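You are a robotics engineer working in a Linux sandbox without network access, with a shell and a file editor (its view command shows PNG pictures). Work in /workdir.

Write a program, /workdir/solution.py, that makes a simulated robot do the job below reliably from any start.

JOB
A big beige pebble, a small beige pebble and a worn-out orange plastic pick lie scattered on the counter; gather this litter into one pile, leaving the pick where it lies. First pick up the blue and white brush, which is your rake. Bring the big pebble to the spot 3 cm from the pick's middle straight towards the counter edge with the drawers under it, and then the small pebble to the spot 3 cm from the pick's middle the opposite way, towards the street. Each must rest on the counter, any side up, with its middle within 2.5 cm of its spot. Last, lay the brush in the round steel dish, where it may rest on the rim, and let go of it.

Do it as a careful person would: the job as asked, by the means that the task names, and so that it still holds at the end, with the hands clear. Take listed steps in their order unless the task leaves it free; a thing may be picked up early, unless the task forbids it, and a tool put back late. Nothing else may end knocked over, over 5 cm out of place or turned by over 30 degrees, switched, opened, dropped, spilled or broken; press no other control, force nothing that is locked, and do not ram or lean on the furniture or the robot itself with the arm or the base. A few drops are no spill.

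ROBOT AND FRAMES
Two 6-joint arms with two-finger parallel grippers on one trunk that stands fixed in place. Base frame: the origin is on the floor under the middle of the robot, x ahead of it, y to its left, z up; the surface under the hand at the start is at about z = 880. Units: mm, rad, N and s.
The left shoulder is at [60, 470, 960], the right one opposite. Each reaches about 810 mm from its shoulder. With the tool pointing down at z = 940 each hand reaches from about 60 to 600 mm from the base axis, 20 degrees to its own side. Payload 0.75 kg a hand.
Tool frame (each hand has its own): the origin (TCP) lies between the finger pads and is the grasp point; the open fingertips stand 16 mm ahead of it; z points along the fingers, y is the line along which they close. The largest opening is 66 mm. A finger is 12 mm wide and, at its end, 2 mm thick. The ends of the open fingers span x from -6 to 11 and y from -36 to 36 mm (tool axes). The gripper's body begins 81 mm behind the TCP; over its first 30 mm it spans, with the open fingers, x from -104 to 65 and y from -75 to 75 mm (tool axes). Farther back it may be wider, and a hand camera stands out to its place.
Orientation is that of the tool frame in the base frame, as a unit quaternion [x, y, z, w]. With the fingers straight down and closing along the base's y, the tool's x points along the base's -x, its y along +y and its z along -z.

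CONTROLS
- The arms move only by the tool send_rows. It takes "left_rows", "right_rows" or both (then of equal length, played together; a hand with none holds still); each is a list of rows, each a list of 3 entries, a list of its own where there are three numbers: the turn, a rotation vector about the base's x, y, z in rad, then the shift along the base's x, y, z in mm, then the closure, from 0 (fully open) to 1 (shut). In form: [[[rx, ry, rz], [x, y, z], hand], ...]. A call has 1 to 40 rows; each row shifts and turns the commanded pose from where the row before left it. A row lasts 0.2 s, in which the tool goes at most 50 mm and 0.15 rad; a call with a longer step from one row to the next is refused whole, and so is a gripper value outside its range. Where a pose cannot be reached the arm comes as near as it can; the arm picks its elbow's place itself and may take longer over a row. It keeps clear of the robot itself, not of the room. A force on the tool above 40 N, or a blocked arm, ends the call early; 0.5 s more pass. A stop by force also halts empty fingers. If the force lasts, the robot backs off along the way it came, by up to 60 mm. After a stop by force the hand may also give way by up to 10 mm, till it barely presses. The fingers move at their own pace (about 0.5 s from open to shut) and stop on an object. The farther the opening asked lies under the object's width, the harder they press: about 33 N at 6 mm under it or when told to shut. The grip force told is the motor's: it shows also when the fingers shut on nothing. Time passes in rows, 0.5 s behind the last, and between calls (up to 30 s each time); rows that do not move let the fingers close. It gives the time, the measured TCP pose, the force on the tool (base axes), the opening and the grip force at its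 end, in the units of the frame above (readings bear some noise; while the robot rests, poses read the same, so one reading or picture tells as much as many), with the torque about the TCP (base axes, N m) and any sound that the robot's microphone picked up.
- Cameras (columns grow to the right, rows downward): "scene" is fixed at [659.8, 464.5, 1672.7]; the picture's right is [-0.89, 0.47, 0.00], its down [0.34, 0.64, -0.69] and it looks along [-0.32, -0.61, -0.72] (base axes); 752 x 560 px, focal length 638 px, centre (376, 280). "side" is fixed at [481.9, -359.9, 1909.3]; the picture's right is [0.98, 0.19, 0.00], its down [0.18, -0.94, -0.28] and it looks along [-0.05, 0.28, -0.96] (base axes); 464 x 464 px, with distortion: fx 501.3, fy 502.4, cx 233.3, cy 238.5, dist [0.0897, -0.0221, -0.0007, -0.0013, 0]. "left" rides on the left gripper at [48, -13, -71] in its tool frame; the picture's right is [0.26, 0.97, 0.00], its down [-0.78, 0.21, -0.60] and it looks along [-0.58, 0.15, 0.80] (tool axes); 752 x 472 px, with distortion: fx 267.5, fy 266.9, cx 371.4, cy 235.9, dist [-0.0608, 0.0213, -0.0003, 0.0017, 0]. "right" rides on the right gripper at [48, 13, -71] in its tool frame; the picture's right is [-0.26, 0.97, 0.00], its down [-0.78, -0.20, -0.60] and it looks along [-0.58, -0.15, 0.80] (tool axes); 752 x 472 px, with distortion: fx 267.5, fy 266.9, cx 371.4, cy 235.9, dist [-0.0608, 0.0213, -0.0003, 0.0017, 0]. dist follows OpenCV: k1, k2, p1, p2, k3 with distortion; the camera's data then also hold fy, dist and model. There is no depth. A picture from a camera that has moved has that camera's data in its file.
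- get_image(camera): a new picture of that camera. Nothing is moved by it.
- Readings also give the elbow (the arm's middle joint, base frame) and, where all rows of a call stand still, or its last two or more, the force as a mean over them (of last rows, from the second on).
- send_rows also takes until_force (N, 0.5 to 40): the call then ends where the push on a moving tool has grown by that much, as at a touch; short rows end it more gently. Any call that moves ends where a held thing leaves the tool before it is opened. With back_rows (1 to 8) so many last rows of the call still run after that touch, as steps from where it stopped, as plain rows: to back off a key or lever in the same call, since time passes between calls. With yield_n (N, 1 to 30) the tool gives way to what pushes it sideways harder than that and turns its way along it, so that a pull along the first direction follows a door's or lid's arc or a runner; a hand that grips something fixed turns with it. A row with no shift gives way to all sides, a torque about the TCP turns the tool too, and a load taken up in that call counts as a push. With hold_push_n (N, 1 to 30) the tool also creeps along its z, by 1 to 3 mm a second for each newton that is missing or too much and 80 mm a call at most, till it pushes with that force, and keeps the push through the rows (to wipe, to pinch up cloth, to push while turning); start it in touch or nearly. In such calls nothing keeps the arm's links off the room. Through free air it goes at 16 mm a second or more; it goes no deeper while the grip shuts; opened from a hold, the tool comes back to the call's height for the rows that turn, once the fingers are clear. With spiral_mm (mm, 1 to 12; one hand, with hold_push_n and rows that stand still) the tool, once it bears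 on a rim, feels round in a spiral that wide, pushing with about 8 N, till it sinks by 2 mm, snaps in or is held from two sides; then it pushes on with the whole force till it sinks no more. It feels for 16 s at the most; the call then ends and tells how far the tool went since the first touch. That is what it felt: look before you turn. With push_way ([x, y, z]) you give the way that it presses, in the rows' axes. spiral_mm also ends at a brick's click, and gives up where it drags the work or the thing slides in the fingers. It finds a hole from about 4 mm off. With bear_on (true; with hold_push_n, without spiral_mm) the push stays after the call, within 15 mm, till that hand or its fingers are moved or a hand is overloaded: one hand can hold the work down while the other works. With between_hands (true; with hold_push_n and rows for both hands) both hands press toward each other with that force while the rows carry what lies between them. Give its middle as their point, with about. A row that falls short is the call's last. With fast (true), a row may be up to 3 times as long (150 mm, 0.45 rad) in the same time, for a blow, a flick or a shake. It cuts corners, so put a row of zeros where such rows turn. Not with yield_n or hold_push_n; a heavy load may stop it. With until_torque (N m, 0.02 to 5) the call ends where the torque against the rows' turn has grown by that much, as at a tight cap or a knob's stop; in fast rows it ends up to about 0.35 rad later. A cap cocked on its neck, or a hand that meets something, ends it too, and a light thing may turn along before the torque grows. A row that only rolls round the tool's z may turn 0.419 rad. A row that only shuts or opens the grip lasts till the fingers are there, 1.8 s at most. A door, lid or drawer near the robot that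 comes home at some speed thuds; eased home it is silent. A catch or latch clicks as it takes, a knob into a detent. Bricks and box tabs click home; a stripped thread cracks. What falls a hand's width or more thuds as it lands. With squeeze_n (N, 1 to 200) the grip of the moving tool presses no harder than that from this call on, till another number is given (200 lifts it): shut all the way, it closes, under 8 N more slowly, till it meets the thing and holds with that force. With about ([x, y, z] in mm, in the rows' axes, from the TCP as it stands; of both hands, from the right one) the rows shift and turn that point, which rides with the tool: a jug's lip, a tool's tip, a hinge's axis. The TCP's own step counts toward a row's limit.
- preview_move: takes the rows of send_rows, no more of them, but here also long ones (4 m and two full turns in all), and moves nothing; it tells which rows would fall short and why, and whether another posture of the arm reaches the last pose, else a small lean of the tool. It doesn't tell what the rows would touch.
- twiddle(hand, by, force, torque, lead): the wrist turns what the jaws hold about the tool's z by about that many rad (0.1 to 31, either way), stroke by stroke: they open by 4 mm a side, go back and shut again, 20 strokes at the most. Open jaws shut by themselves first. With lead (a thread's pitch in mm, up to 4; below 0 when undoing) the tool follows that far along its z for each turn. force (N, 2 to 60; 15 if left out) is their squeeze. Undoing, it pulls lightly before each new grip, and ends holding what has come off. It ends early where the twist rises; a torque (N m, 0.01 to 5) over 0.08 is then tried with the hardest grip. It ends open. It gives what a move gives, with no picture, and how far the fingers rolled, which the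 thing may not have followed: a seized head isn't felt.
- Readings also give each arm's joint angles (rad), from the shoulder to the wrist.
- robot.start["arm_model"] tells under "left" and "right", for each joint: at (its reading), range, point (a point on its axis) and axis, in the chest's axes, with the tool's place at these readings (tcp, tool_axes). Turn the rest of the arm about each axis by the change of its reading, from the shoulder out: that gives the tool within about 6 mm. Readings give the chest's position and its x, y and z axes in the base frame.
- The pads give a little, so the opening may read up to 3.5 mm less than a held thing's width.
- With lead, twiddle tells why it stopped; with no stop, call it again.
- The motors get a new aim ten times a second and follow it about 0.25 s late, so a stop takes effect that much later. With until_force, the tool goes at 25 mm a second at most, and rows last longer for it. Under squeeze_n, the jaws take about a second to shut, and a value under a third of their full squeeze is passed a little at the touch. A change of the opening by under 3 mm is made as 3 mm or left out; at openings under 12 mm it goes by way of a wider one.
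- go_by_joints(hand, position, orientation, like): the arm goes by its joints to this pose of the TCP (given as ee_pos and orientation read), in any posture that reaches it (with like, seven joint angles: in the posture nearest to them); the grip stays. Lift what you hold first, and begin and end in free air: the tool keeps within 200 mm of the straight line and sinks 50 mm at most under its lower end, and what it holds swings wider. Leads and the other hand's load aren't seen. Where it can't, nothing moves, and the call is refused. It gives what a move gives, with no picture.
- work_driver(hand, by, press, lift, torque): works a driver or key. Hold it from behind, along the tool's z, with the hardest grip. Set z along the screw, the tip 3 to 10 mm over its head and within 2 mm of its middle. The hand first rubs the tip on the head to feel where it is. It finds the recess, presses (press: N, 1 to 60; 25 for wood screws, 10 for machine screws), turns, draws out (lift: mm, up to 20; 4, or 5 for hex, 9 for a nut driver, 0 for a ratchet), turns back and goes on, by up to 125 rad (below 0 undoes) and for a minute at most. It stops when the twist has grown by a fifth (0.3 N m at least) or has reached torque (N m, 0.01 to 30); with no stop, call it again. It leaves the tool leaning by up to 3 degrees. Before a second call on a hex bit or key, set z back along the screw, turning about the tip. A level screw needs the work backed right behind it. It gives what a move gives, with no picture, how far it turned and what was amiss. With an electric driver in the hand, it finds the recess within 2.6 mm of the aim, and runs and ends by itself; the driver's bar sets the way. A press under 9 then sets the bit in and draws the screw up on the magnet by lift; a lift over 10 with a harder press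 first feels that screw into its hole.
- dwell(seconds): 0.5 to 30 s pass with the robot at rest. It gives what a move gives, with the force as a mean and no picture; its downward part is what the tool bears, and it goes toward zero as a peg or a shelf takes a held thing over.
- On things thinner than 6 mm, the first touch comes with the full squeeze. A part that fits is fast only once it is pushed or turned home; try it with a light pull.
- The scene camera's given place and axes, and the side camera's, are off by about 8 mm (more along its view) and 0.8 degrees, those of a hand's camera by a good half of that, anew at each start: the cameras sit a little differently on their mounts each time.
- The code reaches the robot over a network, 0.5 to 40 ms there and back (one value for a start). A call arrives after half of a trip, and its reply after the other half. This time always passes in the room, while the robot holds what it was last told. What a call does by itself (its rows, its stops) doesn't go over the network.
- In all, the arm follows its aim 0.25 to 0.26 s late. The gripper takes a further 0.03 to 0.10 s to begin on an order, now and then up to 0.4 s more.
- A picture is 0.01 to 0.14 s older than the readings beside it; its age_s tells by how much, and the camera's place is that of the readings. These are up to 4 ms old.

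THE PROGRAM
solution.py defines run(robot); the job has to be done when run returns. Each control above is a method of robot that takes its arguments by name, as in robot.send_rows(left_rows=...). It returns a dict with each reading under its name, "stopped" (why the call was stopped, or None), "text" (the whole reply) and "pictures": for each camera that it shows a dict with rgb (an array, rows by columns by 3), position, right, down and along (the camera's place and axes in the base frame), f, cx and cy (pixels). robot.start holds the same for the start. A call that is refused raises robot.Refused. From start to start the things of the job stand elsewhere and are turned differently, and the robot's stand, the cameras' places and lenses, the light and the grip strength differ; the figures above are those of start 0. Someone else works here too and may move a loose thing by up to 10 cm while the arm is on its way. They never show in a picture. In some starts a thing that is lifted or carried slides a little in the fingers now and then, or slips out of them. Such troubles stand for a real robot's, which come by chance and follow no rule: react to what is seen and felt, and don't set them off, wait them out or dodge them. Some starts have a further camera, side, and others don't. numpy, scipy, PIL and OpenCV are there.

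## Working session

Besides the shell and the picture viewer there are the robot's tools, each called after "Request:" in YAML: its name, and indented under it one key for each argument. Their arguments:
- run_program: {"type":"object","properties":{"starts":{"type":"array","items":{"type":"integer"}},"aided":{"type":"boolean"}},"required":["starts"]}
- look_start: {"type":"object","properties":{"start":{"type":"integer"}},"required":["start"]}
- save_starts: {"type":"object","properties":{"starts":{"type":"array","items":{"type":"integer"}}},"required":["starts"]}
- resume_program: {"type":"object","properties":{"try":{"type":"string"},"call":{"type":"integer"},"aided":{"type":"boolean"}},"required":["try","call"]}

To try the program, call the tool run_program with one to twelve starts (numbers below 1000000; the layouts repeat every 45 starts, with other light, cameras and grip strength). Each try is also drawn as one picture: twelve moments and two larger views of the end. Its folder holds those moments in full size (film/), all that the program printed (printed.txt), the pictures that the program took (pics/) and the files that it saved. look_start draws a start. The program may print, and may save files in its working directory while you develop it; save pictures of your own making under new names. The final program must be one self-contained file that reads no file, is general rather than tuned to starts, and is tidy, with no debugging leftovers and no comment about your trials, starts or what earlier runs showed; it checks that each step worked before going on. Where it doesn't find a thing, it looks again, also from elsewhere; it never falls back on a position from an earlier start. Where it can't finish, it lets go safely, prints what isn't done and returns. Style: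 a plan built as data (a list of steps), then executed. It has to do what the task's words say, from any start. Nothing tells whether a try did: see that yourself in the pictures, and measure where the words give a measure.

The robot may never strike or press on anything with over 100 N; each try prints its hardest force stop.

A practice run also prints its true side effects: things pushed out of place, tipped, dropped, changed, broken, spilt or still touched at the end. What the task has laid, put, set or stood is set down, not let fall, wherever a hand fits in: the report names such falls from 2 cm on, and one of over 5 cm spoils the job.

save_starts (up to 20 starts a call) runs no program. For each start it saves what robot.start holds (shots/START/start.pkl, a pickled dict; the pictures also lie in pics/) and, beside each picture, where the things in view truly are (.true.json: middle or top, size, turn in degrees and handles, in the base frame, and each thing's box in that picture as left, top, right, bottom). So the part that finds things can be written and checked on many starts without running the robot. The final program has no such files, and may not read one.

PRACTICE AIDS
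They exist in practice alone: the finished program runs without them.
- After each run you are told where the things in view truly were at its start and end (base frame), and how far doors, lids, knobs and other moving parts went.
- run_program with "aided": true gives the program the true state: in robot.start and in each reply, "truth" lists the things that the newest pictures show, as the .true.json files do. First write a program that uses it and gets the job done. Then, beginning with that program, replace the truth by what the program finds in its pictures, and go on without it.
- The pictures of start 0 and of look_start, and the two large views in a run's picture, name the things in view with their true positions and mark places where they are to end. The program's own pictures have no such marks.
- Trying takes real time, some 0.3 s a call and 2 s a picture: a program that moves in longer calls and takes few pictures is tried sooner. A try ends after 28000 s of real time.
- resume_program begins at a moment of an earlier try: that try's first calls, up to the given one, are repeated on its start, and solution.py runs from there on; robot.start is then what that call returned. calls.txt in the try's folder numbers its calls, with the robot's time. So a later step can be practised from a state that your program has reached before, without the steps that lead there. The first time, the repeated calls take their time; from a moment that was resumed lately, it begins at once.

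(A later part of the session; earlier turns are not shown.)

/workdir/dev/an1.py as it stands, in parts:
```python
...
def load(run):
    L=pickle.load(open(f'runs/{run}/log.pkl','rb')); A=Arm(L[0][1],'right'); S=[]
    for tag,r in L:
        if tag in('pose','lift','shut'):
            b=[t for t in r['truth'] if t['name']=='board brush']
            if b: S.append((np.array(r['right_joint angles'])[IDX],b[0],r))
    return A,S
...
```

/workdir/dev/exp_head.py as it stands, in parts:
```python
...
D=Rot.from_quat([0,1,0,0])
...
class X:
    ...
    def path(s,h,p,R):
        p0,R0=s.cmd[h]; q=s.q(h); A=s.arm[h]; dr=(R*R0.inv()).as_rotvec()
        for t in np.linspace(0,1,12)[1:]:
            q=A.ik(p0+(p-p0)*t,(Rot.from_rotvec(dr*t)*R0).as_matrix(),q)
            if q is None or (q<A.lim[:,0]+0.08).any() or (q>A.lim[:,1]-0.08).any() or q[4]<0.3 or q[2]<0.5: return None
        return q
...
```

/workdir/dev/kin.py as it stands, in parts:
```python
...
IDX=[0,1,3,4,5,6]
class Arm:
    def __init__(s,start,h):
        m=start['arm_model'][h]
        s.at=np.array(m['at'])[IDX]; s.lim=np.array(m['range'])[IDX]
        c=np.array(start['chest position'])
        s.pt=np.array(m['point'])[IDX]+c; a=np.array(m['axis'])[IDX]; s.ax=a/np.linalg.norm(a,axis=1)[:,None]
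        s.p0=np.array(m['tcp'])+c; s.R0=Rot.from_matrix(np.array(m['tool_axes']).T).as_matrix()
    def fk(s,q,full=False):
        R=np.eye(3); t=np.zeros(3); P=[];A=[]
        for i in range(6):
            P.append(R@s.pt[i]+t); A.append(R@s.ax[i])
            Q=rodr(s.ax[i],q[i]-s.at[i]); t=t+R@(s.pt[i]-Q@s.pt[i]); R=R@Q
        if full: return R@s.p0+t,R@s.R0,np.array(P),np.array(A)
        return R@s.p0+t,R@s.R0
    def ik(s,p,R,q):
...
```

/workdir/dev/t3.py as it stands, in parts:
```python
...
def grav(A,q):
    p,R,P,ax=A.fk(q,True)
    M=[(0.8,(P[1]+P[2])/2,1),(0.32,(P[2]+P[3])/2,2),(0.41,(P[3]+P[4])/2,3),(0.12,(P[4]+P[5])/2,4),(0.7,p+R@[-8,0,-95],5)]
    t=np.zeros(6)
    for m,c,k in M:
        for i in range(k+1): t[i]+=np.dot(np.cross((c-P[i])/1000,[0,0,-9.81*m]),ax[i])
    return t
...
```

View /workdir/view/a.png

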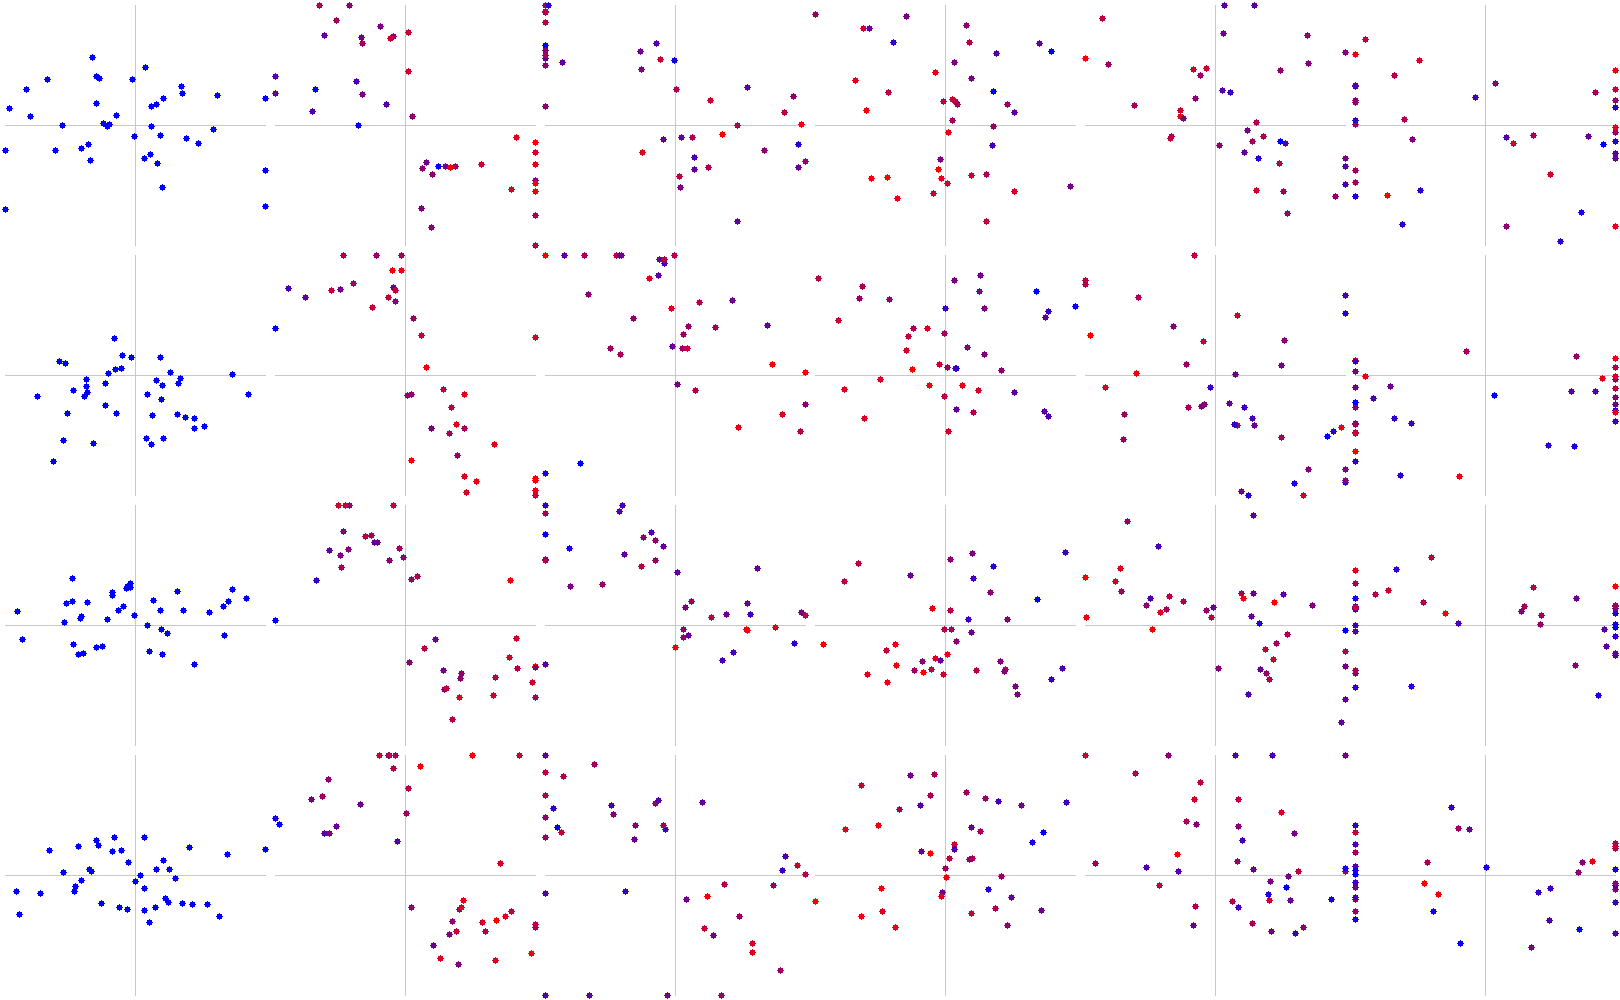

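```bash
cd /workdir; cat > dev/t5.py <<'E'
import sys; sys.path.insert(0,'dev')
from t3 import *
for k,run in enumerate(['20']):
    L=pickle.load(open(f'runs/007_start{run}/log.pkl','rb')); A=Arm(L[0][1],'right')
    prev=(np.array(L[0][1]['right_ee_pos']),Rot.from_quat(L[0][1]['right_orientation'])); D=[]
    for tag,r in L:
        if tag!='pose': continue
        q=np.array(r['right_joint angles'])[IDX]; _,p,Q=r['cmd']; Q=Rot.from_quat(Q)
        qc=A.ik(p,Q.as_matrix(),q)
        dr=(Q*prev[1].inv()).as_rotvec(); t=0.75
        qp=A.ik(prev[0]+(p-prev[0])*t,(Rot.from_rotvec(dr*t)*prev[1]).as_matrix(),qc)
        prev=(p,Q)
        pp,R,P,ax=A.fk(q,True); J=np.r_[np.cross(ax,pp-P).T/1000,ax.T]; tau=J.T@np.r_[r['right_wrist_force'],r['right_moment']]
        ex=[l[:60] for l in r['text'].split('\n') if not l.startswith(('left','right_','chest','clock','right joints'))]
        print(np.degrees(q-qc),np.degrees(qc-qp).round(),tau,np.degrees((Rot.from_quat(r['right_orientation'])*Q.inv()).as_rotvec()).round(1),ex)
E
python3 dev/t5.py
```

```text
[-0.38 -0.69  0.93  0.67  0.4   0.24] [  1.   4.  -1.   2.  -3. -14.] [ 0.39  1.31  5.34 -0.2   3.83  0.05] [ 0.1  0.9 -0.5] []
[-0.15  1.17 -0.06  0.62 -0.07 -0.41] [ 6. -2.  5. -7. -4. 15.] [ 0.41 -0.46 -4.86 -0.22 -2.78  0.02] [-0.9  0.9  0.2] []
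[ 0.13 -0.92  1.26 -0.42 -0.7  -0.06] [-0.  3. -2.  0.  3.  8.] [-1.11  1.13  5.05  0.17  2.62 -0.04] [ 0.  -0.4  0.6] []
[ 0.52 -0.54 -0.06 -0.65  0.34  0.14] [-1.  0.  1.  2. -2.  4.] [ 0.63 -2.45 -2.36 -0.04 -0.13 -0.08] [-0.2 -0.5  0.4] []
[-0.12  1.18  0.84 -0.06 -0.34  0.26] [  2.  -2.  -2.  -0.   3. -10.] [-0.67  2.83  2.35 -0.06 -0.26  0.04] [-1.5  0.4 -0.4] []
[ 0.12 -0.62  1.76 -0.23 -1.39  0.03] [ -4.   8. -11.   1.   8.  -2.] [0.12 1.73 5.33 0.09 3.3  0.04] [ 0.  -0.3  0.2] []
[ 0.21  1.34 -0.04 -0.11  0.11  0.32] [-1. -4.  7.  2. -9. -4.] [ 0.46 -0.54 -5.2   0.21 -3.31 -0.01] [-1.2  0.8 -0.2] []
[ 0.5  -0.21 -0.17 -0.82  0.45  0.56] [ 6.  2.  1. -4.  2. 25.] [-0.05 -1.07 -0.27  0.04  0.03 -0.  ] [-0.1 -0.6 -0.1] []
[ 0.67 -0.19  0.93 -0.99  0.43  0.38] [-4.  7. -9.  5.  5.  6.] [ 0.37  2.24  6.03 -0.01  3.64 -0.06] [-1.5 -0.3  0.4] []
[ 0.59  2.   -0.39 -0.65  1.48  0.53] [-0. -1.  4. -2. -6.  3.] [ 0.56 -0.38 -5.52  0.05 -3.66 -0.  ] [-2.9  1.1  0.2] []
[ 0.2   1.75 -0.51 -0.28  0.45  0.43] [ 2. -4.  3. -3.  3. -7.] [ 0.64  0.16 -4.82 -0.28 -3.85  0.06] [-1.6  0.5 -0.3] []
[ 0.31  0.63 -0.56 -0.78  1.56  0.16] [ -3.   7. -11.   7.   3.  14.] [ 1.27  2.81  6.77 -0.22  5.03  0.  ] [-1.7  0.5  0.6] []
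[ 0.27  2.14 -0.26 -0.27  1.12  0.49] [ 6. -4.  8. -8. -4. -6.] [ 1.04 -0.43 -5.68 -0.5  -3.95  0.06] [-2.7  0.7 -0.6] []
[ 0.31 -1.01  1.8  -0.52 -1.07  0.22] [ -5.   6. -15.   4.  14. -19.] [-0.    1.73  5.5  -0.11  4.    0.08] [-0.2 -0.5 -0.1] []
[ 0.38  0.69 -0.15 -0.7   0.25  0.27] [ 7.  1.  1. -5. -0. 16.] [-0.23  0.3   0.37  0.11 -0.2  -0.05] [-1.  -0.5  0. ] []
[ 0.35  1.06  0.17 -0.68  0.47  0.96] [ 1. -5.  8. -1. -6. -4.] [ 0.86 -0.17 -4.6  -0.38 -2.59  0.06] [-1.5 -0.3 -0.6] []
[ 0.33 -0.65  0.58  0.23 -0.27  0.37] [ -4.   3.  -5.  -1.   4. -12.] [-0.75  0.88  4.73  0.63  2.42  0.04] [ 0.4 -0.1  0.1] []
[ 0.46 -0.47  1.09 -0.63  0.02  0.  ] [-2.  7. -7.  4.  3. 14.] [ 0.08  1.43  5.38  0.49  3.39 -0.08] [-0.8 -0.2  0.5] []
[ 0.42  1.27  0.33 -0.67  0.23  0.59] [-2. -3.  1.  4. -3. -9.] [ 0.08 -0.33 -4.32 -0.02 -2.99  0.02] [-1.8  0.6 -0.1] []
[ 0.54 -0.6   1.29 -0.64 -0.08 -0.04] [ -0.  10. -12.  -1.  10.   9.] [-1.07  2.69  6.4   0.18  4.85 -0.05] [-1.   0.   0.6] []
[ 0.48  1.73  0.16 -0.47  0.37  0.8 ] [ 3. -4.  5. -1. -4. -6.] [ 0.8  -0.5  -5.73 -0.23 -4.22  0.03] [-2.1  0.3 -0.4] []
[ 0.2   0.99  0.11 -0.61  0.11  0.78] [ -8.  -4.   2.   8.  -0. -10.] [ 0.07 -0.45 -5.02  0.41 -3.21 -0.  ] [-1.4  0.8 -0.4] []
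[-0.07 -0.75  1.01 -0.51  0.21  0.27] [ 2.  6. -3. -0. -1.  3.] [ 0.19  1.28  5.38 -0.2   3.72  0.02] [-0.7 -0.1 -0.2] []
[ 0.2  -0.34  0.55 -0.53  0.27  0.24] [ 3.  1. -7. -2.  6. 10.] [-0.17  2.14  5.95 -0.03  3.64 -0.08] [-0.7 -0.3 -0.2] []
[ 0.09 -0.91  0.74  0.07 -0.63  0.25] [ -4.   3.   0.   2.   0. -22.] [ 0.56 -1.76 -0.77  0.25  0.14  0.03] [ 0.5 -0.4 -0.2] []
[-0.32  1.28  0.31  0.83  0.62 -0.69] [ -3.  -2.   5.   3.  -7. -17.] [-0.59 -0.21 -4.97  0.19 -2.93 -0.02] [-0.8  2.   0.1] []
[-0.42  0.93  1.13  0.7  -0.14 -0.58] [ 2. -1. -1. -2.  5.  6.] [-0.51  2.9   2.4  -0.27 -0.15 -0.03] [-0.9  1.8  0. ] []
[-0.2   0.06 -0.08  0.36  0.38  0.16] [-8. -9.  5.  6.  2. -3.] [-0.39 -0.16 -3.91  0.58 -2.77 -0.02] [ 0.3  0.4 -0.2] []
[ 0.34 -0.6   0.92 -0.58 -0.37  0.27] [  6.  12. -14.  -3.  10.  15.] [-1.49  1.32  4.86  0.24  2.43 -0.01] [-0.  -0.6  0.2] []
[ 0.04 -0.77  0.24  0.46  0.17 -0.09] [ -5.   4.   1.   3.  -4. -22.] [ 0.19 -1.46 -0.72 -0.04  0.31 -0.03] [ 0.4  0.1 -0.1] []
[-0.42  0.64 -0.32  0.93  0.33 -0.87] [-4. -6.  0.  0.  4. -5.] [ 0.67 -0.52 -4.79  0.06 -3.27 -0.  ] [-0.2  1.1  0.3] []
[-0.01 -1.04  1.6   0.21 -0.78 -0.43] [  1.   9. -10.   0.   4.  11.] [-0.78  1.73  5.75  0.11  3.21 -0.02] [0.2 0.1 0.5] []
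[ 0.53 -1.04  2.14 -0.88 -0.99 -0.16] [-0.  4. -3.  5.  2. 13.] [ 0.28  2.28  6.21 -0.15  3.8  -0.07] [-0.5 -0.7  0.7] []
[ 0.26  0.82  0.8  -0.36  0.28  0.01] [-1. -4.  6. -4. -5.  4.] [ 0.91 -0.25 -5.32 -0.01 -3.42 -0.02] [-1.7  0.8  0.2] []
[ 0.18  0.65  1.33 -0.71  0.12  0.19] [ 5.  0. -2. -0.  2.  2.] [ 0.1   2.81  1.97  0.32 -0.43 -0.02] [-2.2 -0.1  0.1] []
[-0.28 -1.36  1.62 -0.06 -0.64 -0.01] [ -4.   3.  -4.   0.   3. -13.] [0.01 1.12 5.29 0.28 3.05 0.03] [ 0.2 -0.3 -0.1] []
[-0.31  1.09  0.15  1.03  0.81 -0.66] [ -2.  -0.   3.   8.  -6. -23.] [-0.05  0.04 -4.11  0.28 -2.43 -0.01] [-0.8  1.9  0.2] []
[-0.56  0.97  1.21  0.88 -0.5  -1.  ] [ 4. -0. -1. -6.  4.  8.] [-0.53  3.07  2.03  0.17 -0.31  0.04] [-1.4  1.4  0.3] []
[ 0.09 -0.82  1.29  0.08 -0.59 -0.31] [ -2.   9. -20.   4.  16.   8.] [ 0.53  2.78  5.95  0.17  4.42 -0.04] [0.2 0.1 0.4] []
[-0.41  1.08  0.14  1.03  0.68 -0.89] [ -3.  -4.  11.   2. -14. -16.] [ 0.96 -0.3  -4.81  0.18 -2.8  -0.01] [-1.1  1.7  0.1] []
```

```bash
cd /workdir; cat > dev/t6.py <<'E'
import sys; sys.path.insert(0,'dev')
from t3 import *
for k,run in enumerate(['2','17','20','26']):
    L=pickle.load(open(f'runs/007_start{run}/log.pkl','rb')); A=Arm(L[0][1],'right')
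    prev=(np.array(L[0][1]['right_ee_pos']),Rot.from_quat(L[0][1]['right_orientation'])); D=[]; qq=A.at.copy(); R00=prev[1]
    for tag,r in L:
        if tag!='pose': continue
        q=np.array(r['right_joint angles'])[IDX]; _,p,Q=r['cmd']; Q=Rot.from_quat(Q)
        dr=(Q*prev[1].inv()).as_rotvec(); path=[]
        for t in np.linspace(0,1,13)[1:]:
            qq=A.ik(prev[0]+(p-prev[0])*t,(Rot.from_rotvec(dr*t)*prev[1]).as_matrix(),qq); path.append(qq)
        prev=(p,Q)
        pp,R,P,ax=A.fk(qq,True); J=np.r_[np.cross(ax,pp-P).T,R.T@ax.T]
        D.append((q,np.array(path),np.linalg.inv(J),grav(A,q),J))
    def res(x):
        w=np.abs(x[6:12]); cur=A.at.copy(); out=[]
        for q,path,Ji,g,J in D:
            for c in path: 
                ww=w+x[18:24]*np.abs(g)*0.01; cur=np.clip(cur,c-ww,c+ww)
            out.append(np.degrees(q-(cur+Ji@x[:6]+x[12:18]*g*0.01)))
        return np.r_[np.ravel(out),x[12:24]*0.05]
    x=least_squares(res,np.r_[np.zeros(6),np.full(6,0.005),np.zeros(12)],x_scale=np.r_[[1]*3,[0.01]*9,[0.1]*12],loss='soft_l1',f_scale=0.1).x
    r=res(x)[:-12].reshape(-1,6)
    print(run,'p0',x[:3],np.degrees(x[3:6]),'start',np.degrees((R00.inv()*Rot.from_quat([0,1,0,0])).as_rotvec()),'\n  w',np.degrees(np.abs(x[6:12])),'sag/Nm',np.degrees(x[12:18]*0.01),'w/Nm',np.degrees(x[18:]*0.01),'\n  res',r.std(0),np.std([d[4][:3]@np.radians(e) for d,e in zip(D,r)],0))
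E
python3 dev/t6.py
```

```text
2 p0 [-1.74 -0.85  6.36] [-0.9  -0.73  0.01] start [-0.46 -0.34 -0.11] 
  w [0.14 0.38 0.54 0.1  0.15 0.28] sag/Nm [0.   0.19 0.1  0.4  0.35 0.77] w/Nm [-0.    0.09 -0.02  0.11  0.95 -0.18] 
  res [0.14 0.3  0.41 0.15 0.28 0.21] [1.18 0.99 1.34]
17 p0 [-0.39 -3.52  8.21] [-0.92 -0.67  0.07] start [-0.46 -0.34  0.  ] 
  w [0.22 0.   0.39 0.2  0.28 0.19] sag/Nm [-0.    0.24  0.07  0.12 -0.    0.  ] w/Nm [-0.    0.16  0.02  0.02  0.   -0.  ] 
  res [0.19 0.35 0.66 0.16 0.45 0.21] [1.58 1.39 2.53]
20 p0 [-0.84 -0.77  4.66] [-0.51 -0.73  0.03] start [-0.34 -0.34  0.  ] 
  w [0.15 0.2  0.77 0.17 0.28 0.23] sag/Nm [-0.    0.16  0.14  0.83  0.36  1.18] w/Nm [-0.    0.13 -0.07 -0.54 -0.14  0.17] 
  res [0.16 0.21 0.29 0.15 0.23 0.19] [0.96 1.11 1.49]
26 p0 [-1.    0.51  7.3 ] [-1.08 -0.64  0.1 ] start [-0.46 -0.46  0.  ] 
  w [0.2  0.37 0.   0.25 0.19 0.27] sag/Nm [ 0.    0.17  0.16  0.16  0.07 -0.01] w/Nm [-0.    0.09  0.14 -0.03  0.06 -0.  ] 
  res [0.13 0.23 0.43 0.2  0.27 0.16] [0.99 1.14 1.31]
```

```bash
cd /workdir; mkdir -p src; cat > src/a_base.py <<'E'
"""Rake two pebbles to either side of a pick with a brush, then lay the brush in a dish.

The right hand does the work and its camera does the looking. A few first pictures
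calibrate the arm against the counter; from then on every stroke is planned from a new
picture. Lengths are in mm and angles in rad, in the calibrated base frame. A tool pose
is a pair (place, axes), and most functions also take stacks of poses.
"""
import cv2
import numpy as np
from scipy import ndimage
from scipy.optimize import least_squares
from scipy.sparse.csgraph import dijkstra
from scipy.spatial.transform import Rotation

TOP = 880.0                  # height of the counter
UP = np.array([0.0, 0.0, 1.0])
FINGERS_DOWN = np.diag([-1.0, 1.0, -1.0])


class Trouble(Exception):
    """A step cannot be done."""


class BrushLost(Trouble):
    """The brush is no longer in the fingers."""


# ------------------------------------------------------------------------------ geometry

def turn(axis, angle):
    """Rotation matrices about the x, y or z axis (0, 1 or 2)."""
    angle = np.asarray(angle, float)
    i, j = (axis + 1) % 3, (axis + 2) % 3
    m = np.zeros(angle.shape + (3, 3))
    m[..., axis, axis] = 1
    m[..., i, i] = m[..., j, j] = np.cos(angle)
    m[..., j, i], m[..., i, j] = np.sin(angle), -np.sin(angle)
    return m


def spin(vector):
    return Rotation.from_rotvec(vector).as_matrix()


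def apply(matrix, vector):
    return (matrix @ np.asarray(vector, float)[..., None])[..., 0]


def carried(pose, points):
    """Where points that ride with a pose are; the points make the last axis but one."""
    return pose[0][..., None, :] + points @ pose[1].mT


def norm(v):
    return np.linalg.norm(v, axis=-1)


def unit(v):
    return v / np.maximum(norm(v), 1e-9)[..., None]


def way(angle):
    return np.stack([np.cos(angle), np.sin(angle)], -1)


def bearing(v):
    return np.arctan2(v[..., 1], v[..., 0])


def wrap(angle):
    return (angle + np.pi) % (2 * np.pi) - np.pi


def at_height(xy, z):
    xy = np.asarray(xy, float)
    return np.concatenate([xy, np.broadcast_to(z, xy.shape[:-1])[..., None]], -1)


def aimed(heading, roll, lean):
    """Tool axes: fingers down and leaning towards the heading, where the camera looks."""
    return turn(2, heading) @ turn(0, roll) @ turn(1, -np.asarray(lean)) @ FINGERS_DOWN


def grid(*ranges):
    return [a.ravel() for a in np.meshgrid(*ranges, indexing="ij")]


# ---------------------------------------------------------------------------- kinematics

class Arm:
    """The right arm's geometry, with the errors that calibration finds in it."""

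    JOINTS = [0, 1, 3, 4, 5, 6]
    LINK_TO_TOOL = np.array([[0.0, 0, 1], [0, 1, 0], [-1, 0, 0]])
    # Likely size of each error: five joint zeros, the stand's tilt and height, and the
    # turn and shift of the camera on its mount.
    ERROR_SIZE = np.array([0.015, 0.015, 0.06, 0.05, 0.03, 0.005, 0.005, 4.0,
                           0.005, 0.005, 0.005, 5.0, 5.0, 5.0])

    def __init__(self, start):
        model, chest = start["arm_model"]["right"], np.array(start["chest position"])
        self.shoulder, elbow, wrist = np.array(model["point"])[[1, 3, 5]] + chest
        tcp, axes = model["tcp"] + chest, np.array(model["tool_axes"]).T
        upper = elbow - self.shoulder
        self.lengths = norm(upper), norm(wrist - elbow), norm(tcp - wrist)
        self.crook = np.arctan2(upper[:2] @ way(model["at"][0]), upper[2]) - model["at"][1]
        self.limits = np.array(model["range"])[self.JOINTS]
        camera = start["pictures"]["right"]
        self.stated_mount = axes.T @ (camera["position"] - tcp), axes.T @ camera_axes(camera)
        self.set_errors(np.zeros(len(self.ERROR_SIZE)))

    def set_errors(self, errors):
        self.errors = errors
        self.zeros = np.r_[0.0, errors[:5]]
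        self.tilt, self.rise = spin(np.r_[errors[5:7], 0.0]), errors[7] * UP
        self.mount = self.stated_mount[0] + errors[11:], spin(errors[8:11]) @ self.stated_mount[1]

    def stated_pose(self, q):
        """The tool pose that the robot reports at these joint angles."""
        upper, fore, hand = self.lengths
        waist = turn(2, q[..., 0])
        forearm = waist @ turn(1, q[..., 1] + q[..., 2] - np.pi / 2)
        link = forearm @ turn(0, q[..., 3]) @ turn(1, q[..., 4]) @ turn(0, q[..., 5])
        place = (self.shoulder + upper * (waist @ turn(1, q[..., 1] + self.crook))[..., 2]
                 + fore * forearm[..., 0] + hand * link[..., 0])
        return place, link @ self.LINK_TO_TOOL

    def stated_joints(self, pose):
        """The inverse of stated_pose, with the elbow up and the wrist bent down."""
        upper, fore, hand = self.lengths
        wrist = pose[0] - hand * pose[1][..., 2] - self.shoulder
        span = np.clip(norm(wrist), 20, upper + fore - 0.01)
        inner = np.arccos((upper ** 2 + span ** 2 - fore ** 2) / (2 * upper * span))
        bend = np.pi - np.arccos((upper ** 2 + fore ** 2 - span ** 2) / (2 * upper * fore))
        waist = bearing(wrist)
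        shoulder = np.arctan2(norm(wrist[..., :2]), wrist[..., 2]) - inner - self.crook
        elbow = bend + self.crook
        forearm = turn(2, waist) @ turn(1, shoulder + elbow - np.pi / 2)
        m = forearm.mT @ pose[1] @ self.LINK_TO_TOOL.T
        return np.stack([waist, shoulder, elbow, np.arctan2(m[..., 1, 0], -m[..., 2, 0]),
                         np.arccos(np.clip(m[..., 0, 0], -1, 1)),
                         np.arctan2(m[..., 0, 1], m[..., 0, 2])], -1)

    def pose(self, q):
        """The tool's true pose at these joint readings."""
        place, axes = self.stated_pose(q + self.zeros)
        return apply(self.tilt, place - self.shoulder) + self.shoulder + self.rise, self.tilt @ axes

    def joints(self, pose):
        place = apply(self.tilt.T, pose[0] - self.shoulder - self.rise) + self.shoulder
        return self.stated_joints((place, self.tilt.T @ pose[1])) - self.zeros

    def camera(self, pose):
        return pose[0] + apply(pose[1], self.mount[0]), pose[1] @ self.mount[1]

    def joints_of_picture(self, picture):
        axes = camera_axes(picture) @ self.stated_mount[1].T
        return self.stated_joints((picture["position"] - axes @ self.stated_mount[0], axes))

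    def slack(self, pose):
        """How far (rad) a pose is from a joint limit, a stretched arm or a straight wrist."""
        q = self.joints(pose)
        low = np.maximum(self.limits[:, 0] + 0.04, [-1.2, -1.2, 0.5, -1.7, 0.25, -9])
        high = np.minimum(self.limits[:, 1] - 0.04, [1.9, 9, 2.75, 1.7, 9, 9])
        return np.minimum(q - low, high - q).min(-1)

    def lead(self, q, going):
        """How far the joints' commands must lie from q to hold it against weight and friction."""
        elbow = self.lengths[0] * np.sin(q[..., 1] + self.crook)
        fore = self.lengths[1] * np.sin(q[..., 1] + q[..., 2])
        hand = 100 * np.cos(q[..., 1] + q[..., 2] - np.pi / 2 + q[..., 4])
        loads = (19 * elbow + 12 * fore + 7 * hand) / 1000, (12 * fore + 7 * hand) / 1000
        lead = going * np.array([0.003, 0.004, 0.008, 0.003, 0.004, 0.004])
        lead[..., 1] += 0.0019 * going[..., 1] * np.abs(loads[0]) - 0.0032 * loads[0]
        lead[..., 2] -= 0.002 * loads[1]
        return lead


def camera_axes(picture):
    return np.array([picture["right"], picture["down"], picture["along"]], float).T
E
cat > src/b_see.py <<'E'


# -------------------------------------------------------------------------------- seeing

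class Shot:
    """A picture with the pose (place, axes) of the camera that took it."""

    def __init__(self, picture, pose=None):
        self.rgb = picture.get("rgb")
        self.pose = pose or (np.array(picture["position"], float), camera_axes(picture))
        self.focal = np.array([picture["f"], picture.get("fy", picture["f"])])
        self.centre = np.array([picture["cx"], picture["cy"]])
        self.lens = picture.get("dist", np.zeros(5))

    def local(self, points):
        return (points - self.pose[0]) @ self.pose[1]

    def pixels(self, local):
        """The pixels of points given in the camera's axes; far outside if behind it."""
        x, y = np.moveaxis(np.clip(local[..., :2] / np.maximum(local[..., 2:], 1e-3), -3, 3), -1, 0)
        k1, k2, p1, p2, k3 = self.lens
        r2 = x * x + y * y
        gain = 1 + r2 * (k1 + r2 * (k2 + r2 * k3))
        uv = np.stack([x * gain + 2 * p1 * x * y + p2 * (r2 + 2 * x * x),
                       y * gain + p1 * (r2 + 2 * y * y) + 2 * p2 * x * y], -1)
        return np.where(((local[..., 2] > 5) & (r2 < 3.6))[..., None], uv * self.focal + self.centre, -1e4)


def tints(rgb):
    """Brightness, yellowness and redness."""
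    r, g, b = np.moveaxis(rgb.astype(np.float32), -1, 0)
    light = (r + g + b) / 3
    return light, ((r + g) / 2 - b) / (light + 15), (r - g) / (light + 15)


def blur(image, sigma):
    return cv2.GaussianBlur(image, (0, 0), sigma)


class Overhead:
    """A shot redrawn as seen from above on a level plane, 1 mm to the cell, x down the rows."""

    CORNER, SIZE = np.array([140.0, -680.0]), (720, 1060)

    def __init__(self, shot, height):
        self.shot, self.height = shot, height
        local = shot.local(self.points(np.moveaxis(np.indices(self.SIZE), 0, -1))).astype(np.float32)
        u, v = np.moveaxis(shot.pixels(local).astype(np.float32), -1, 0)
        rows, columns = shot.rgb.shape[:2]
        self.steep = (shot.pose[0][2] - height) / norm(local)
        self.seen = (u > 1) & (u < columns - 2) & (v > 1) & (v < rows - 2) & (self.steep > 0.25)
        self.light, self.yellow, self.red = tints(cv2.remap(shot.rgb, u, v, cv2.INTER_LINEAR))
        self.white = np.percentile(self.light[self.seen], 75) if self.seen.any() else 255.0
        self.lit = self.seen & (self.light > 0.45 * self.white)

    def points(self, cells):
        return at_height(self.CORNER + cells, self.height)

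    def against_counter(self, tint):
        """A tint less that of the bare counter nearby."""
        if not self.lit.any():
            return np.zeros_like(tint)
        bare = self.lit & (self.yellow < np.percentile(self.yellow[self.lit], 70) + 0.1)
        small = cv2.resize(tint, None, fx=0.25, fy=0.25, interpolation=cv2.INTER_AREA)
        known = cv2.resize(bare.astype(np.float32), small.shape[::-1], interpolation=cv2.INTER_AREA) > 0.99
        nearest = ndimage.distance_transform_edt(~known, return_distances=False, return_indices=True)
        levels = np.clip(small[tuple(nearest)] * 250 + 100, 0, 255).round().astype(np.uint8)
        counter = (cv2.medianBlur(levels, 17).astype(np.float32) - 100) / 250
        return blur(np.where(self.light > 0.14 * self.white, tint - cv2.resize(counter, tint.shape[::-1]), 0), 0.8)

    def patches(self, strength, least, areas):
        """Patches that stand out, cut at half their strength: (window, mask, its cells)."""
        labels = ndimage.label((strength > least) & self.seen)[0]
        for label, box in enumerate(ndimage.find_objects(labels), 1):
            window = tuple(slice(max(0, s.start - 10), s.stop + 10) for s in box)
            core = labels[window] == label
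            if not areas[0] / 2 < core.sum() < areas[1] * 2:
                continue
            parts = ndimage.label((strength[window] > np.percentile(strength[window][core], 70) / 2)
                                  & self.seen[window])[0]
            mask = ndimage.binary_fill_holes(parts == np.bincount(parts[core & (parts > 0)]).argmax())
            if areas[0] < mask.sum() < areas[1]:
                yield window, mask, np.argwhere(mask) + [window[0].start, window[1].start]

    def is_whole(self, window, mask):
        """Whether no finger, edge or picture border cuts into a patch."""
        away = ndimage.distance_transform_edt(~mask)
        hidden = ndimage.binary_opening(~self.lit[window] & (away > 1), np.ones((5, 5)))
        return (hidden & (away < 4)).sum() < 8 and self.seen[window][away < 3].all()


class Sighting:
    """A thing or a stretch of line in a shot, kept as rays so that it can be placed anew."""

    def __init__(self, kind, shot, points, size=0.0, whole=True):
        self.kind, self.shot, self.size, self.whole = kind, shot, size, whole
        self.rays, self.height = unit(shot.local(points)), points[..., 2].mean()

    @property
    def xy(self):
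        place, axes = self.shot.pose
        rays = self.rays @ axes.T
        return place[:2] + rays[..., :2] * (self.height - place[2]) / rays[..., 2:]


def see_things(shot):
    """The pick (orange), pebbles (beige) and the brush's grip (blue) on the bare counter."""
    view = Overhead(shot, TOP + 4.5)
    yellow, red = view.against_counter(view.yellow), view.against_counter(view.red)
    found = []
    for window, mask, cells in view.patches(yellow, 0.09, (110, 1100)):
        away = ndimage.distance_transform_edt(~mask)
        ring = (away > 2.5) & (away < 7) & view.lit[window]
        across, along = np.sqrt(np.linalg.eigvalsh(np.cov(cells.T)))
        if ring.sum() < 100 or along > 2.7 * across:
            continue
        beige, orange = np.median(yellow[window][mask]), np.median(red[window][mask])
        stain = np.percentile(np.abs(yellow[window][ring]), 80)
        steep, middle = view.steep[tuple(cells[len(cells) // 2])], view.points(cells.mean(0))
        size = len(cells) / (1 + 0.75 * np.sqrt(1 - steep ** 2) / steep)
        whole = view.is_whole(window, mask) and steep > 0.42
        if orange > 0.28 and beige > 0.3 and stain < 0.14 and 200 < len(cells) < 520:
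            found.append(Sighting("pick", shot, middle, whole=whole))
            found[-1].height = TOP + 1
        elif 0.12 < beige < 0.33 and 0.02 < orange < 0.2 and stain < 0.075 and 110 < size < 400:
            found.append(Sighting("pebble", shot, middle, size, whole))
    for window, mask, cells in view.patches(-yellow, 0.3, (450, 2200)):
        spread, axes = np.linalg.eigh(np.cov(cells.T))
        along = (cells - cells.mean(0)) @ axes[:, 1]
        if 50 < np.ptp(along) < 110 and spread[0] < 40 and np.median(red[window][mask]) > -0.5:
            found.append(Sighting("brush", shot, view.points(cells.mean(0)), np.ptp(along),
                                  view.is_whole(window, mask)))
            found[-1].heading = bearing(axes[:, 1] * np.sign((along ** 3).mean()))
    return found


def see_lines(shot):
    """The counter's front edge (dark to light) and the seam behind it (a thin dark line)."""
    view = Overhead(shot, TOP)
    light = cv2.GaussianBlur(view.light, (0, 0), sigmaX=2, sigmaY=0.8) + 1
    before, behind = np.roll(light, 6, 0), np.roll(light, -6, 0)
    usable = (cv2.erode(view.seen.astype(np.uint8), np.ones((15, 7))) > 0) & (view.steep > 0.35)
    usable &= np.roll(view.lit, -6, 0)
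    step = (np.roll(light, -1, 0) - np.roll(light, 1, 0)) / behind * (before < 0.6 * behind)
    groove = (np.minimum(before, behind) - light) / np.maximum(before, behind) * np.roll(view.lit, 6, 0)
    found = []
    for kind, strength in (("edge", step), ("seam", groove)):
        peaks = (strength > 0.09) & (strength == ndimage.maximum_filter1d(strength, 9, 0)) & usable
        ends = straight_run(np.argwhere(peaks[:, ::3]) * [1.0, 3.0])
        if ends is not None:
            found.append(Sighting(kind, shot, view.points(ends)))
    return found


def straight_run(cells):
    """The ends of the longest straight run of cells that goes roughly along y, or None."""
    if len(cells) < 40:
        return None
    x, y = cells.T
    slopes = np.arange(-0.2, 0.2, 0.004)
    votes = [np.convolve(np.bincount((x - s * y + 300).astype(int), minlength=1400), np.ones(3), "same")
             for s in slopes]
    best, offset = np.unravel_index(np.argmax(votes), np.shape(votes))
    line = slopes[best], offset - 299.5
    for tolerance in (3.0, 1.5):
        on = np.abs(np.polyval(line, y) - x) < tolerance
        if on.sum() < 40:
            return None
        line = np.polyfit(y[on], x[on], 1)
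    ends = np.percentile(y[on], [8, 92])
    return np.c_[np.polyval(line, ends), ends]


def gather(sightings, radius):
    """Sightings grouped by place, the largest group first."""
    groups, left = [], list(sightings)
    while left:
        places = np.array([s.xy for s in left])
        near = norm(places[:, None] - places) < radius
        near = near[near.sum(1).argmax()]
        groups.append([s for s, n in zip(left, near) if n])
        left = [s for s, n in zip(left, near) if not n]
    return groups


def middle_of(group):
    return np.median([s.xy for s in group], axis=0)


def calibrate(arm, shots, sightings):
    """Fit the arm's errors so that all shots agree on the things and lines on the counter.

    Returns the edge as (its x at y = 0, its slope) and the median misfit in pixels.
    """
    q = np.array([shot.joints for shot in shots])
    count = len(arm.ERROR_SIZE)
    lines = [s for s in sightings if s.kind in ("edge", "seam")]
    if not any(s.kind == "edge" for s in lines):
        raise Trouble("the counter's edge is not to be seen")
    line_shot = np.array([shots.index(s.shot) for s in lines])
    line_kind = np.array([s.kind == "seam" for s in lines], int)
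    line_rays = np.array([s.rays for s in lines])
    offsets = [np.median([s.xy[:, 0].mean() for s in lines if s.kind == kind] or [0.0])
               for kind in ("edge", "seam")]
    edge = np.r_[offsets, 0.0]

    def misfits(x):
        arm.set_errors(x[:count] * arm.ERROR_SIZE)
        place, axes = arm.camera(arm.pose(q))
        marks = at_height(x[count + 3:].reshape(-1, 2)[mark], heights)
        things = (unit(apply(axes[mark_shot].mT, marks - place[mark_shot])) - mark_rays)[:, :2]
        on_line = at_height(np.c_[x[count + line_kind], 0 * line_kind], TOP)
        normal = unit(np.cross([x[count + 2] / 1000, 1, 0], on_line - place[line_shot]))
        along = apply(line_rays, apply(axes[line_shot].mT, normal))
        return 300 * np.r_[things * weights[:, None], along]

    def softened(x):
        off = misfits(x)
        return np.r_[off * np.sqrt(np.log1p(spread := (norm(off)[:, None] / scale) ** 2 + 1e-9) / spread), 0.4 * x[:count, None] * [1, 0]].ravel()

    for radius, scale, kinds in ((90, 10.0, ("pick", "brush")), (20, 2.0, ("pick", "brush", "pebble")),
                                 (8, 1.0, ("pick", "brush", "pebble"))):
        groups = [g for kind in kinds
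                  for g in gather([s for s in sightings if s.kind == kind and s.whole], radius) if len(g) > 1]
        if not groups:
            raise Trouble("nothing on the counter was seen twice")
        members = [s for g in groups for s in g]
        mark = np.repeat(np.arange(len(groups)), [len(g) for g in groups])
        mark_shot = np.array([shots.index(s.shot) for s in members])
        mark_rays, heights = np.array([s.rays for s in members]), np.array([s.height for s in members])
        weights = np.array([{"pick": 1.0, "pebble": 0.8, "brush": 0.3}[s.kind] for s in members])
        x = np.r_[arm.errors / arm.ERROR_SIZE, edge, np.ravel([middle_of(g) for g in groups])]
        x = least_squares(softened, x, x_scale="jac", max_nfev=40).x
        misfit, edge = np.median(norm(misfits(x))), x[count:count + 3]
        for shot in shots:
            shot.pose = arm.camera(arm.pose(shot.joints))
    return (edge[0], edge[2] / 1000), misfit
E
cat > dev/t7.py <<'E'
import sys,pickle,time; sys.path.insert(0,'dev')
exec(open('src/a_base.py').read()+open('src/b_see.py').read())
np.set_printoptions(suppress=True,precision=2,linewidth=200)
for run in ['007_start2','007_start17','007_start20','007_start26']:
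    L=pickle.load(open(f'runs/{run}/log.pkl','rb')); arm=Arm(L[0][1])
    e=[]
    for tag,r in L:
        if tag=='pose':
            pose=np.array(r['right_ee_pos']),Rotation.from_quat(r['right_orientation']).as_matrix()
            e.append(arm.stated_joints(pose)-np.array(r['right_joint angles'])[arm.JOINTS])
    print('ik',np.degrees(np.abs(e).max(0)),arm.lengths,arm.crook,arm.stated_mount[0])
    shots=[];S=[];t=time.time()
    for tag,r in L:
        if tag=='pic' and 'right' in r['pictures']:
            p=r['pictures']['right']; s=Shot(p); s.joints=arm.joints_of_picture(p); shots.append(s); S+=see_things(s)+see_lines(s)
    print('t/pic',(time.time()-t)/len(shots),{k:sum(s.kind==k and s.whole for s in S) for k in('pick','pebble','brush','edge','seam')})
    def cal(sub):
        arm.set_errors(arm.errors*0)
        for s in shots: s.pose=arm.camera(arm.pose(s.joints))
        t=time.time(); o=calibrate(arm,sub,[s for s in S if s.shot in sub]); 
        return o,time.time()-t
    print(cal(shots),np.degrees(arm.errors[:7]),arm.errors[7],np.degrees(arm.errors[8:11]),arm.errors[11:])
    for k in('pebble','pick','brush'):
        for g in gather([s for s in S if s.kind==k and s.whole],8): print('   ',k,len(g),middle_of(g),np.std([s.xy for s in g],0),np.percentile([s.size for s in g],[0,50,100]), np.degrees([s.heading for s in g]).round() if k=='brush' else '')
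    Q=np.array([s.joints for s in shots]); head=np.array([[-120,0,85.]]); ref=carried(arm.pose(Q),head)[:,0]; 
    for i in range(0,40,8):
        o=cal(shots[i:i+8]); d=carried(arm.pose(Q),head)[:,0]-ref; print('  sub %.2f %.1fs'%(o[0][1],o[1]),d.mean(0),d.std(0))
E
python3 dev/t7.py
```

```text
ik [0.1  0.16 0.18 0.19 0.18 0.25] (np.float64(305.80843677047227), np.float64(300.0400806559018), np.float64(199.80793277545308)) 0.19606716790748627 [ 47.31  12.02 -70.73]
t/pic 0.20506150722503663 {'pick': np.int64(33), 'pebble': np.int64(33), 'brush': np.int64(13), 'edge': 37, 'seam': 36}
(((np.float64(233.35349045346192), np.float64(-0.02308118723117515)), np.float64(0.30862380920595667)), 0.14455366134643555) [ 0.12 -0.49  4.23 -2.21 -0.41  0.24 -0.1 ] 0.1074322953732568 [ 0.01 -0.04 -0.01] [ 4.88 -0.22 -3.  ]
    pebble 19 [287.71  34.33] [0.4  0.59] [158.97 239.15 286.47] 
    pebble 14 [359.86 103.78] [0.34 0.3 ] [121.92 139.78 169.68] 
    pick 33 [369.53 -30.2 ] [0.33 0.33] [0. 0. 0.] 
    brush 8 [ 306.94 -357.67] [0.87 0.57] [65.46 75.13 86.02] [-21. -22. -25. -21. -25. -19. -18. -21.]
    brush 2 [762.5   -4.35] [0.19 3.47] [70.37 76.55 82.73] [-163. -161.]
    brush 1 [737.91 -28.32] [0. 0.] [59.58 59.58 59.58] [-168.]
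    brush 1 [742.24  64.35] [0. 0.] [63.32 63.32 63.32] [-57.]
    brush 1 [809.38  47.68] [0. 0.] [82.34 82.34 82.34] [-154.]
  sub 0.16 0.1s [-0.39 -1.02  0.55] [0.27 0.3  0.4 ]
  sub 0.20 0.1s [-0.31 -0.29 -0.04] [0.22 0.2  0.2 ]
  sub 0.23 0.1s [ 0.02 -0.16 -0.4 ] [0.16 0.13 0.29]
  sub 0.29 0.4s [-0.23  0.15 -0.76] [0.28 0.14 0.12]
  sub 0.29 0.1s [-0.4   0.36 -0.36] [0.21 0.17 0.25]
ik [0.11 0.27 0.29 0.19 0.29 0.17] (np.float64(305.8398437090889), np.float64(300.0416971022528), np.float64(199.8130125892705)) 0.19596270570124394 [ 46.94  12.41 -71.12]
t/pic 0.21189393401145934 {'pick': np.int64(30), 'pebble': np.int64(38), 'brush': np.int64(14), 'edge': 24, 'seam': 40}
(((np.float64(399.6713799860599), np.float64(0.00785564051703018)), np.float64(0.38606509794934807)), 0.22852349281311035) [-0.12  0.06 -1.44 -0.13 -0.4  -0.24  0.26] 1.6287619913437474 [ 0.3  -0.23 -0.01] [-2.08  0.26 -0.6 ]
    pebble 22 [478.93  34.33] [0.66 0.36] [133.02 158.34 181.69] 
    pebble 15 [379.89 103.28] [0.45 0.58] [248.88 261.66 301.53] 
    pebble 1 [868.02   0.71] [0. 0.] [329.74 329.74 329.74] 
    pick 30 [397.75 -21.02] [0.39 0.4 ] [0. 0. 0.] 
    brush 10 [ 445.32 -209.9 ] [0.4  1.61] [67.45 68.97 70.64] [102. 102. 102. 102. 102. 103. 103. 102. 103. 103.]
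    brush 1 [743.15 -63.39] [0. 0.] [57.24 57.24 57.24] [-164.]
    brush 1 [ 784.37 -100.34] [0. 0.] [60.3 60.3 60.3] [-79.]
    brush 1 [695.6  -30.11] [0. 0.] [62.38 62.38 62.38] [-142.]
    brush 1 [672.24 -68.02] [0. 0.] [67.6 67.6 67.6] [-137.]
  sub 0.16 0.1s [-0.05 -0.06 -0.09] [0.12 0.11 0.12]
  sub 0.27 0.1s [-0.05  0.39 -0.71] [0.15 0.07 0.17]
  sub 0.31 0.2s [-1.76 -0.36  2.34] [0.6  0.9  0.37]
  sub 0.43 0.3s [0.13 0.55 0.56] [0.16 0.06 0.14]
  sub 0.21 0.2s [0.62 0.49 0.24] [0.46 0.24 0.35]
ik [0.1  0.13 0.17 0.15 0.18 0.22] (np.float64(305.80452907045037), np.float64(300.0003333331481), np.float64(199.70726075934226)) 0.19592625355122578 [ 49.04  13.31 -70.68]
t/pic 0.1788081109523773 {'pick': np.int64(24), 'pebble': np.int64(71), 'brush': np.int64(34), 'edge': 38, 'seam': 37}
(((np.float64(244.23315597296923), np.float64(0.01151659672156671)), np.float64(0.25219970204397907)), 0.13952898979187012) [ 0.24 -0.27 -1.74 -1.68 -1.08  0.1   0.11] 0.44850049011401605 [-0.09 -0.11 -0.02] [-4.33 -4.98  5.31]
    pebble 35 [356.99 -88.09] [0.37 0.45] [238.51 281.9  334.72] 
    pebble 31 [396.64 -65.87] [0.24 0.29] [126.18 173.37 204.09] 
    pebble 1 [827.28  57.9 ] [0. 0.] [138.21 138.21 138.21] 
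    pebble 1 [873.04  84.88] [0. 0.] [158.3 158.3 158.3] 
    pebble 1 [862.89 -70.19] [0. 0.] [189. 189. 189.] 
    pebble 1 [906.03 -64.73] [0. 0.] [128.86 128.86 128.86] 
    pebble 1 [656.76 176.57] [0. 0.] [137.21 137.21 137.21] 
    pick 24 [293.21 -87.39] [0.24 0.28] [0. 0. 0.] 
    brush 29 [ 403.45 -182.06] [0.93 0.5 ] [67.04 69.72 74.96] [-162. -162. -162. -161. -162. -161. -161. -161. -161. -161. -161. -163. -162. -161. -159. -161. -161. -160. -162. -162. -162. -163. -162. -160. -162. -161. -162. -162. -160.]
    brush 1 [750.4  -20.78] [0. 0.] [52.58 52.58 52.58] [-159.]
    brush 1 [773.88 -31.47] [0. 0.] [72.48 72.48 72.48] [-156.]
    brush 1 [671.28 -54.84] [0. 0.] [67.44 67.44 67.44] [-120.]
    brush 1 [741.2  -15.99] [0. 0.] [51.13 51.13 51.13] [-158.]
    brush 1 [769.69 -49.46] [0. 0.] [51.93 51.93 51.93] [-169.]
  sub 0.21 0.1s [-0.09 -0.75  0.3 ] [0.18 0.09 0.22]
  sub 0.23 0.1s [ 0.07 -0.2  -0.52] [0.2  0.14 0.16]
  sub 0.31 0.1s [0.3  0.07 0.27] [0.23 0.16 0.23]
  sub 0.17 0.1s [0.19 0.16 0.84] [0.21 0.09 0.1 ]
  sub 0.22 0.1s [ 0.03 -0.18 -0.21] [0.14 0.06 0.1 ]
ik [0.14 0.09 0.18 0.17 0.17 0.22] (np.float64(305.81628472009135), np.float64(299.99074985739145), np.float64(199.71467146907364)) 0.19611646998997723 [ 47.41  11.93 -70.77]
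t/pic 0.17031180262565612 {'pick': np.int64(33), 'pebble': np.int64(44), 'brush': np.int64(25), 'edge': 34, 'seam': 40}
(((np.float64(230.436082448531), np.float64(-0.019043736917614643)), np.float64(0.24800371038363914)), 0.09949445724487305) [ 0.49  0.02  3.2  -1.33 -1.63 -0.06 -0.65] 0.6613516825473196 [-0.06 -0.06 -0.05] [ 2.62  1.3  -5.4 ]
    pebble 32 [335.64 -17.86] [0.24 0.23] [111.36 171.1  197.97] 
    pebble 11 [350.76 157.31] [0.29 0.46] [211.92 240.39 274.75] 
    pebble 1 [828.07 112.09] [0. 0.] [136.03 136.03 136.03] 
    pick 33 [ 405.59 -111.53] [0.24 0.24] [0. 0. 0.] 
    brush 25 [ 341.76 -144.04] [0.56 1.06] [64.01 70.94 73.53] [-70. -71. -71. -72. -71. -71. -71. -71. -71. -71. -70. -71. -72. -70. -69. -71. -70. -71. -71. -70. -71. -72. -73. -73. -74.]
  sub 0.16 0.1s [ 0.01 -0.19  0.77] [0.27 0.14 0.17]
  sub 0.16 0.1s [ 0.32 -0.26  0.24] [0.22 0.19 0.14]
  sub 0.21 0.1s [-0.17 -0.23 -0.72] [0.33 0.1  0.32]
  sub 0.23 0.1s [-0.06  0.14 -0.62] [0.32 0.32 0.43]
  sub 0.24 0.1s [ 0.14  0.19 -0.26] [0.24 0.18 0.24]
```

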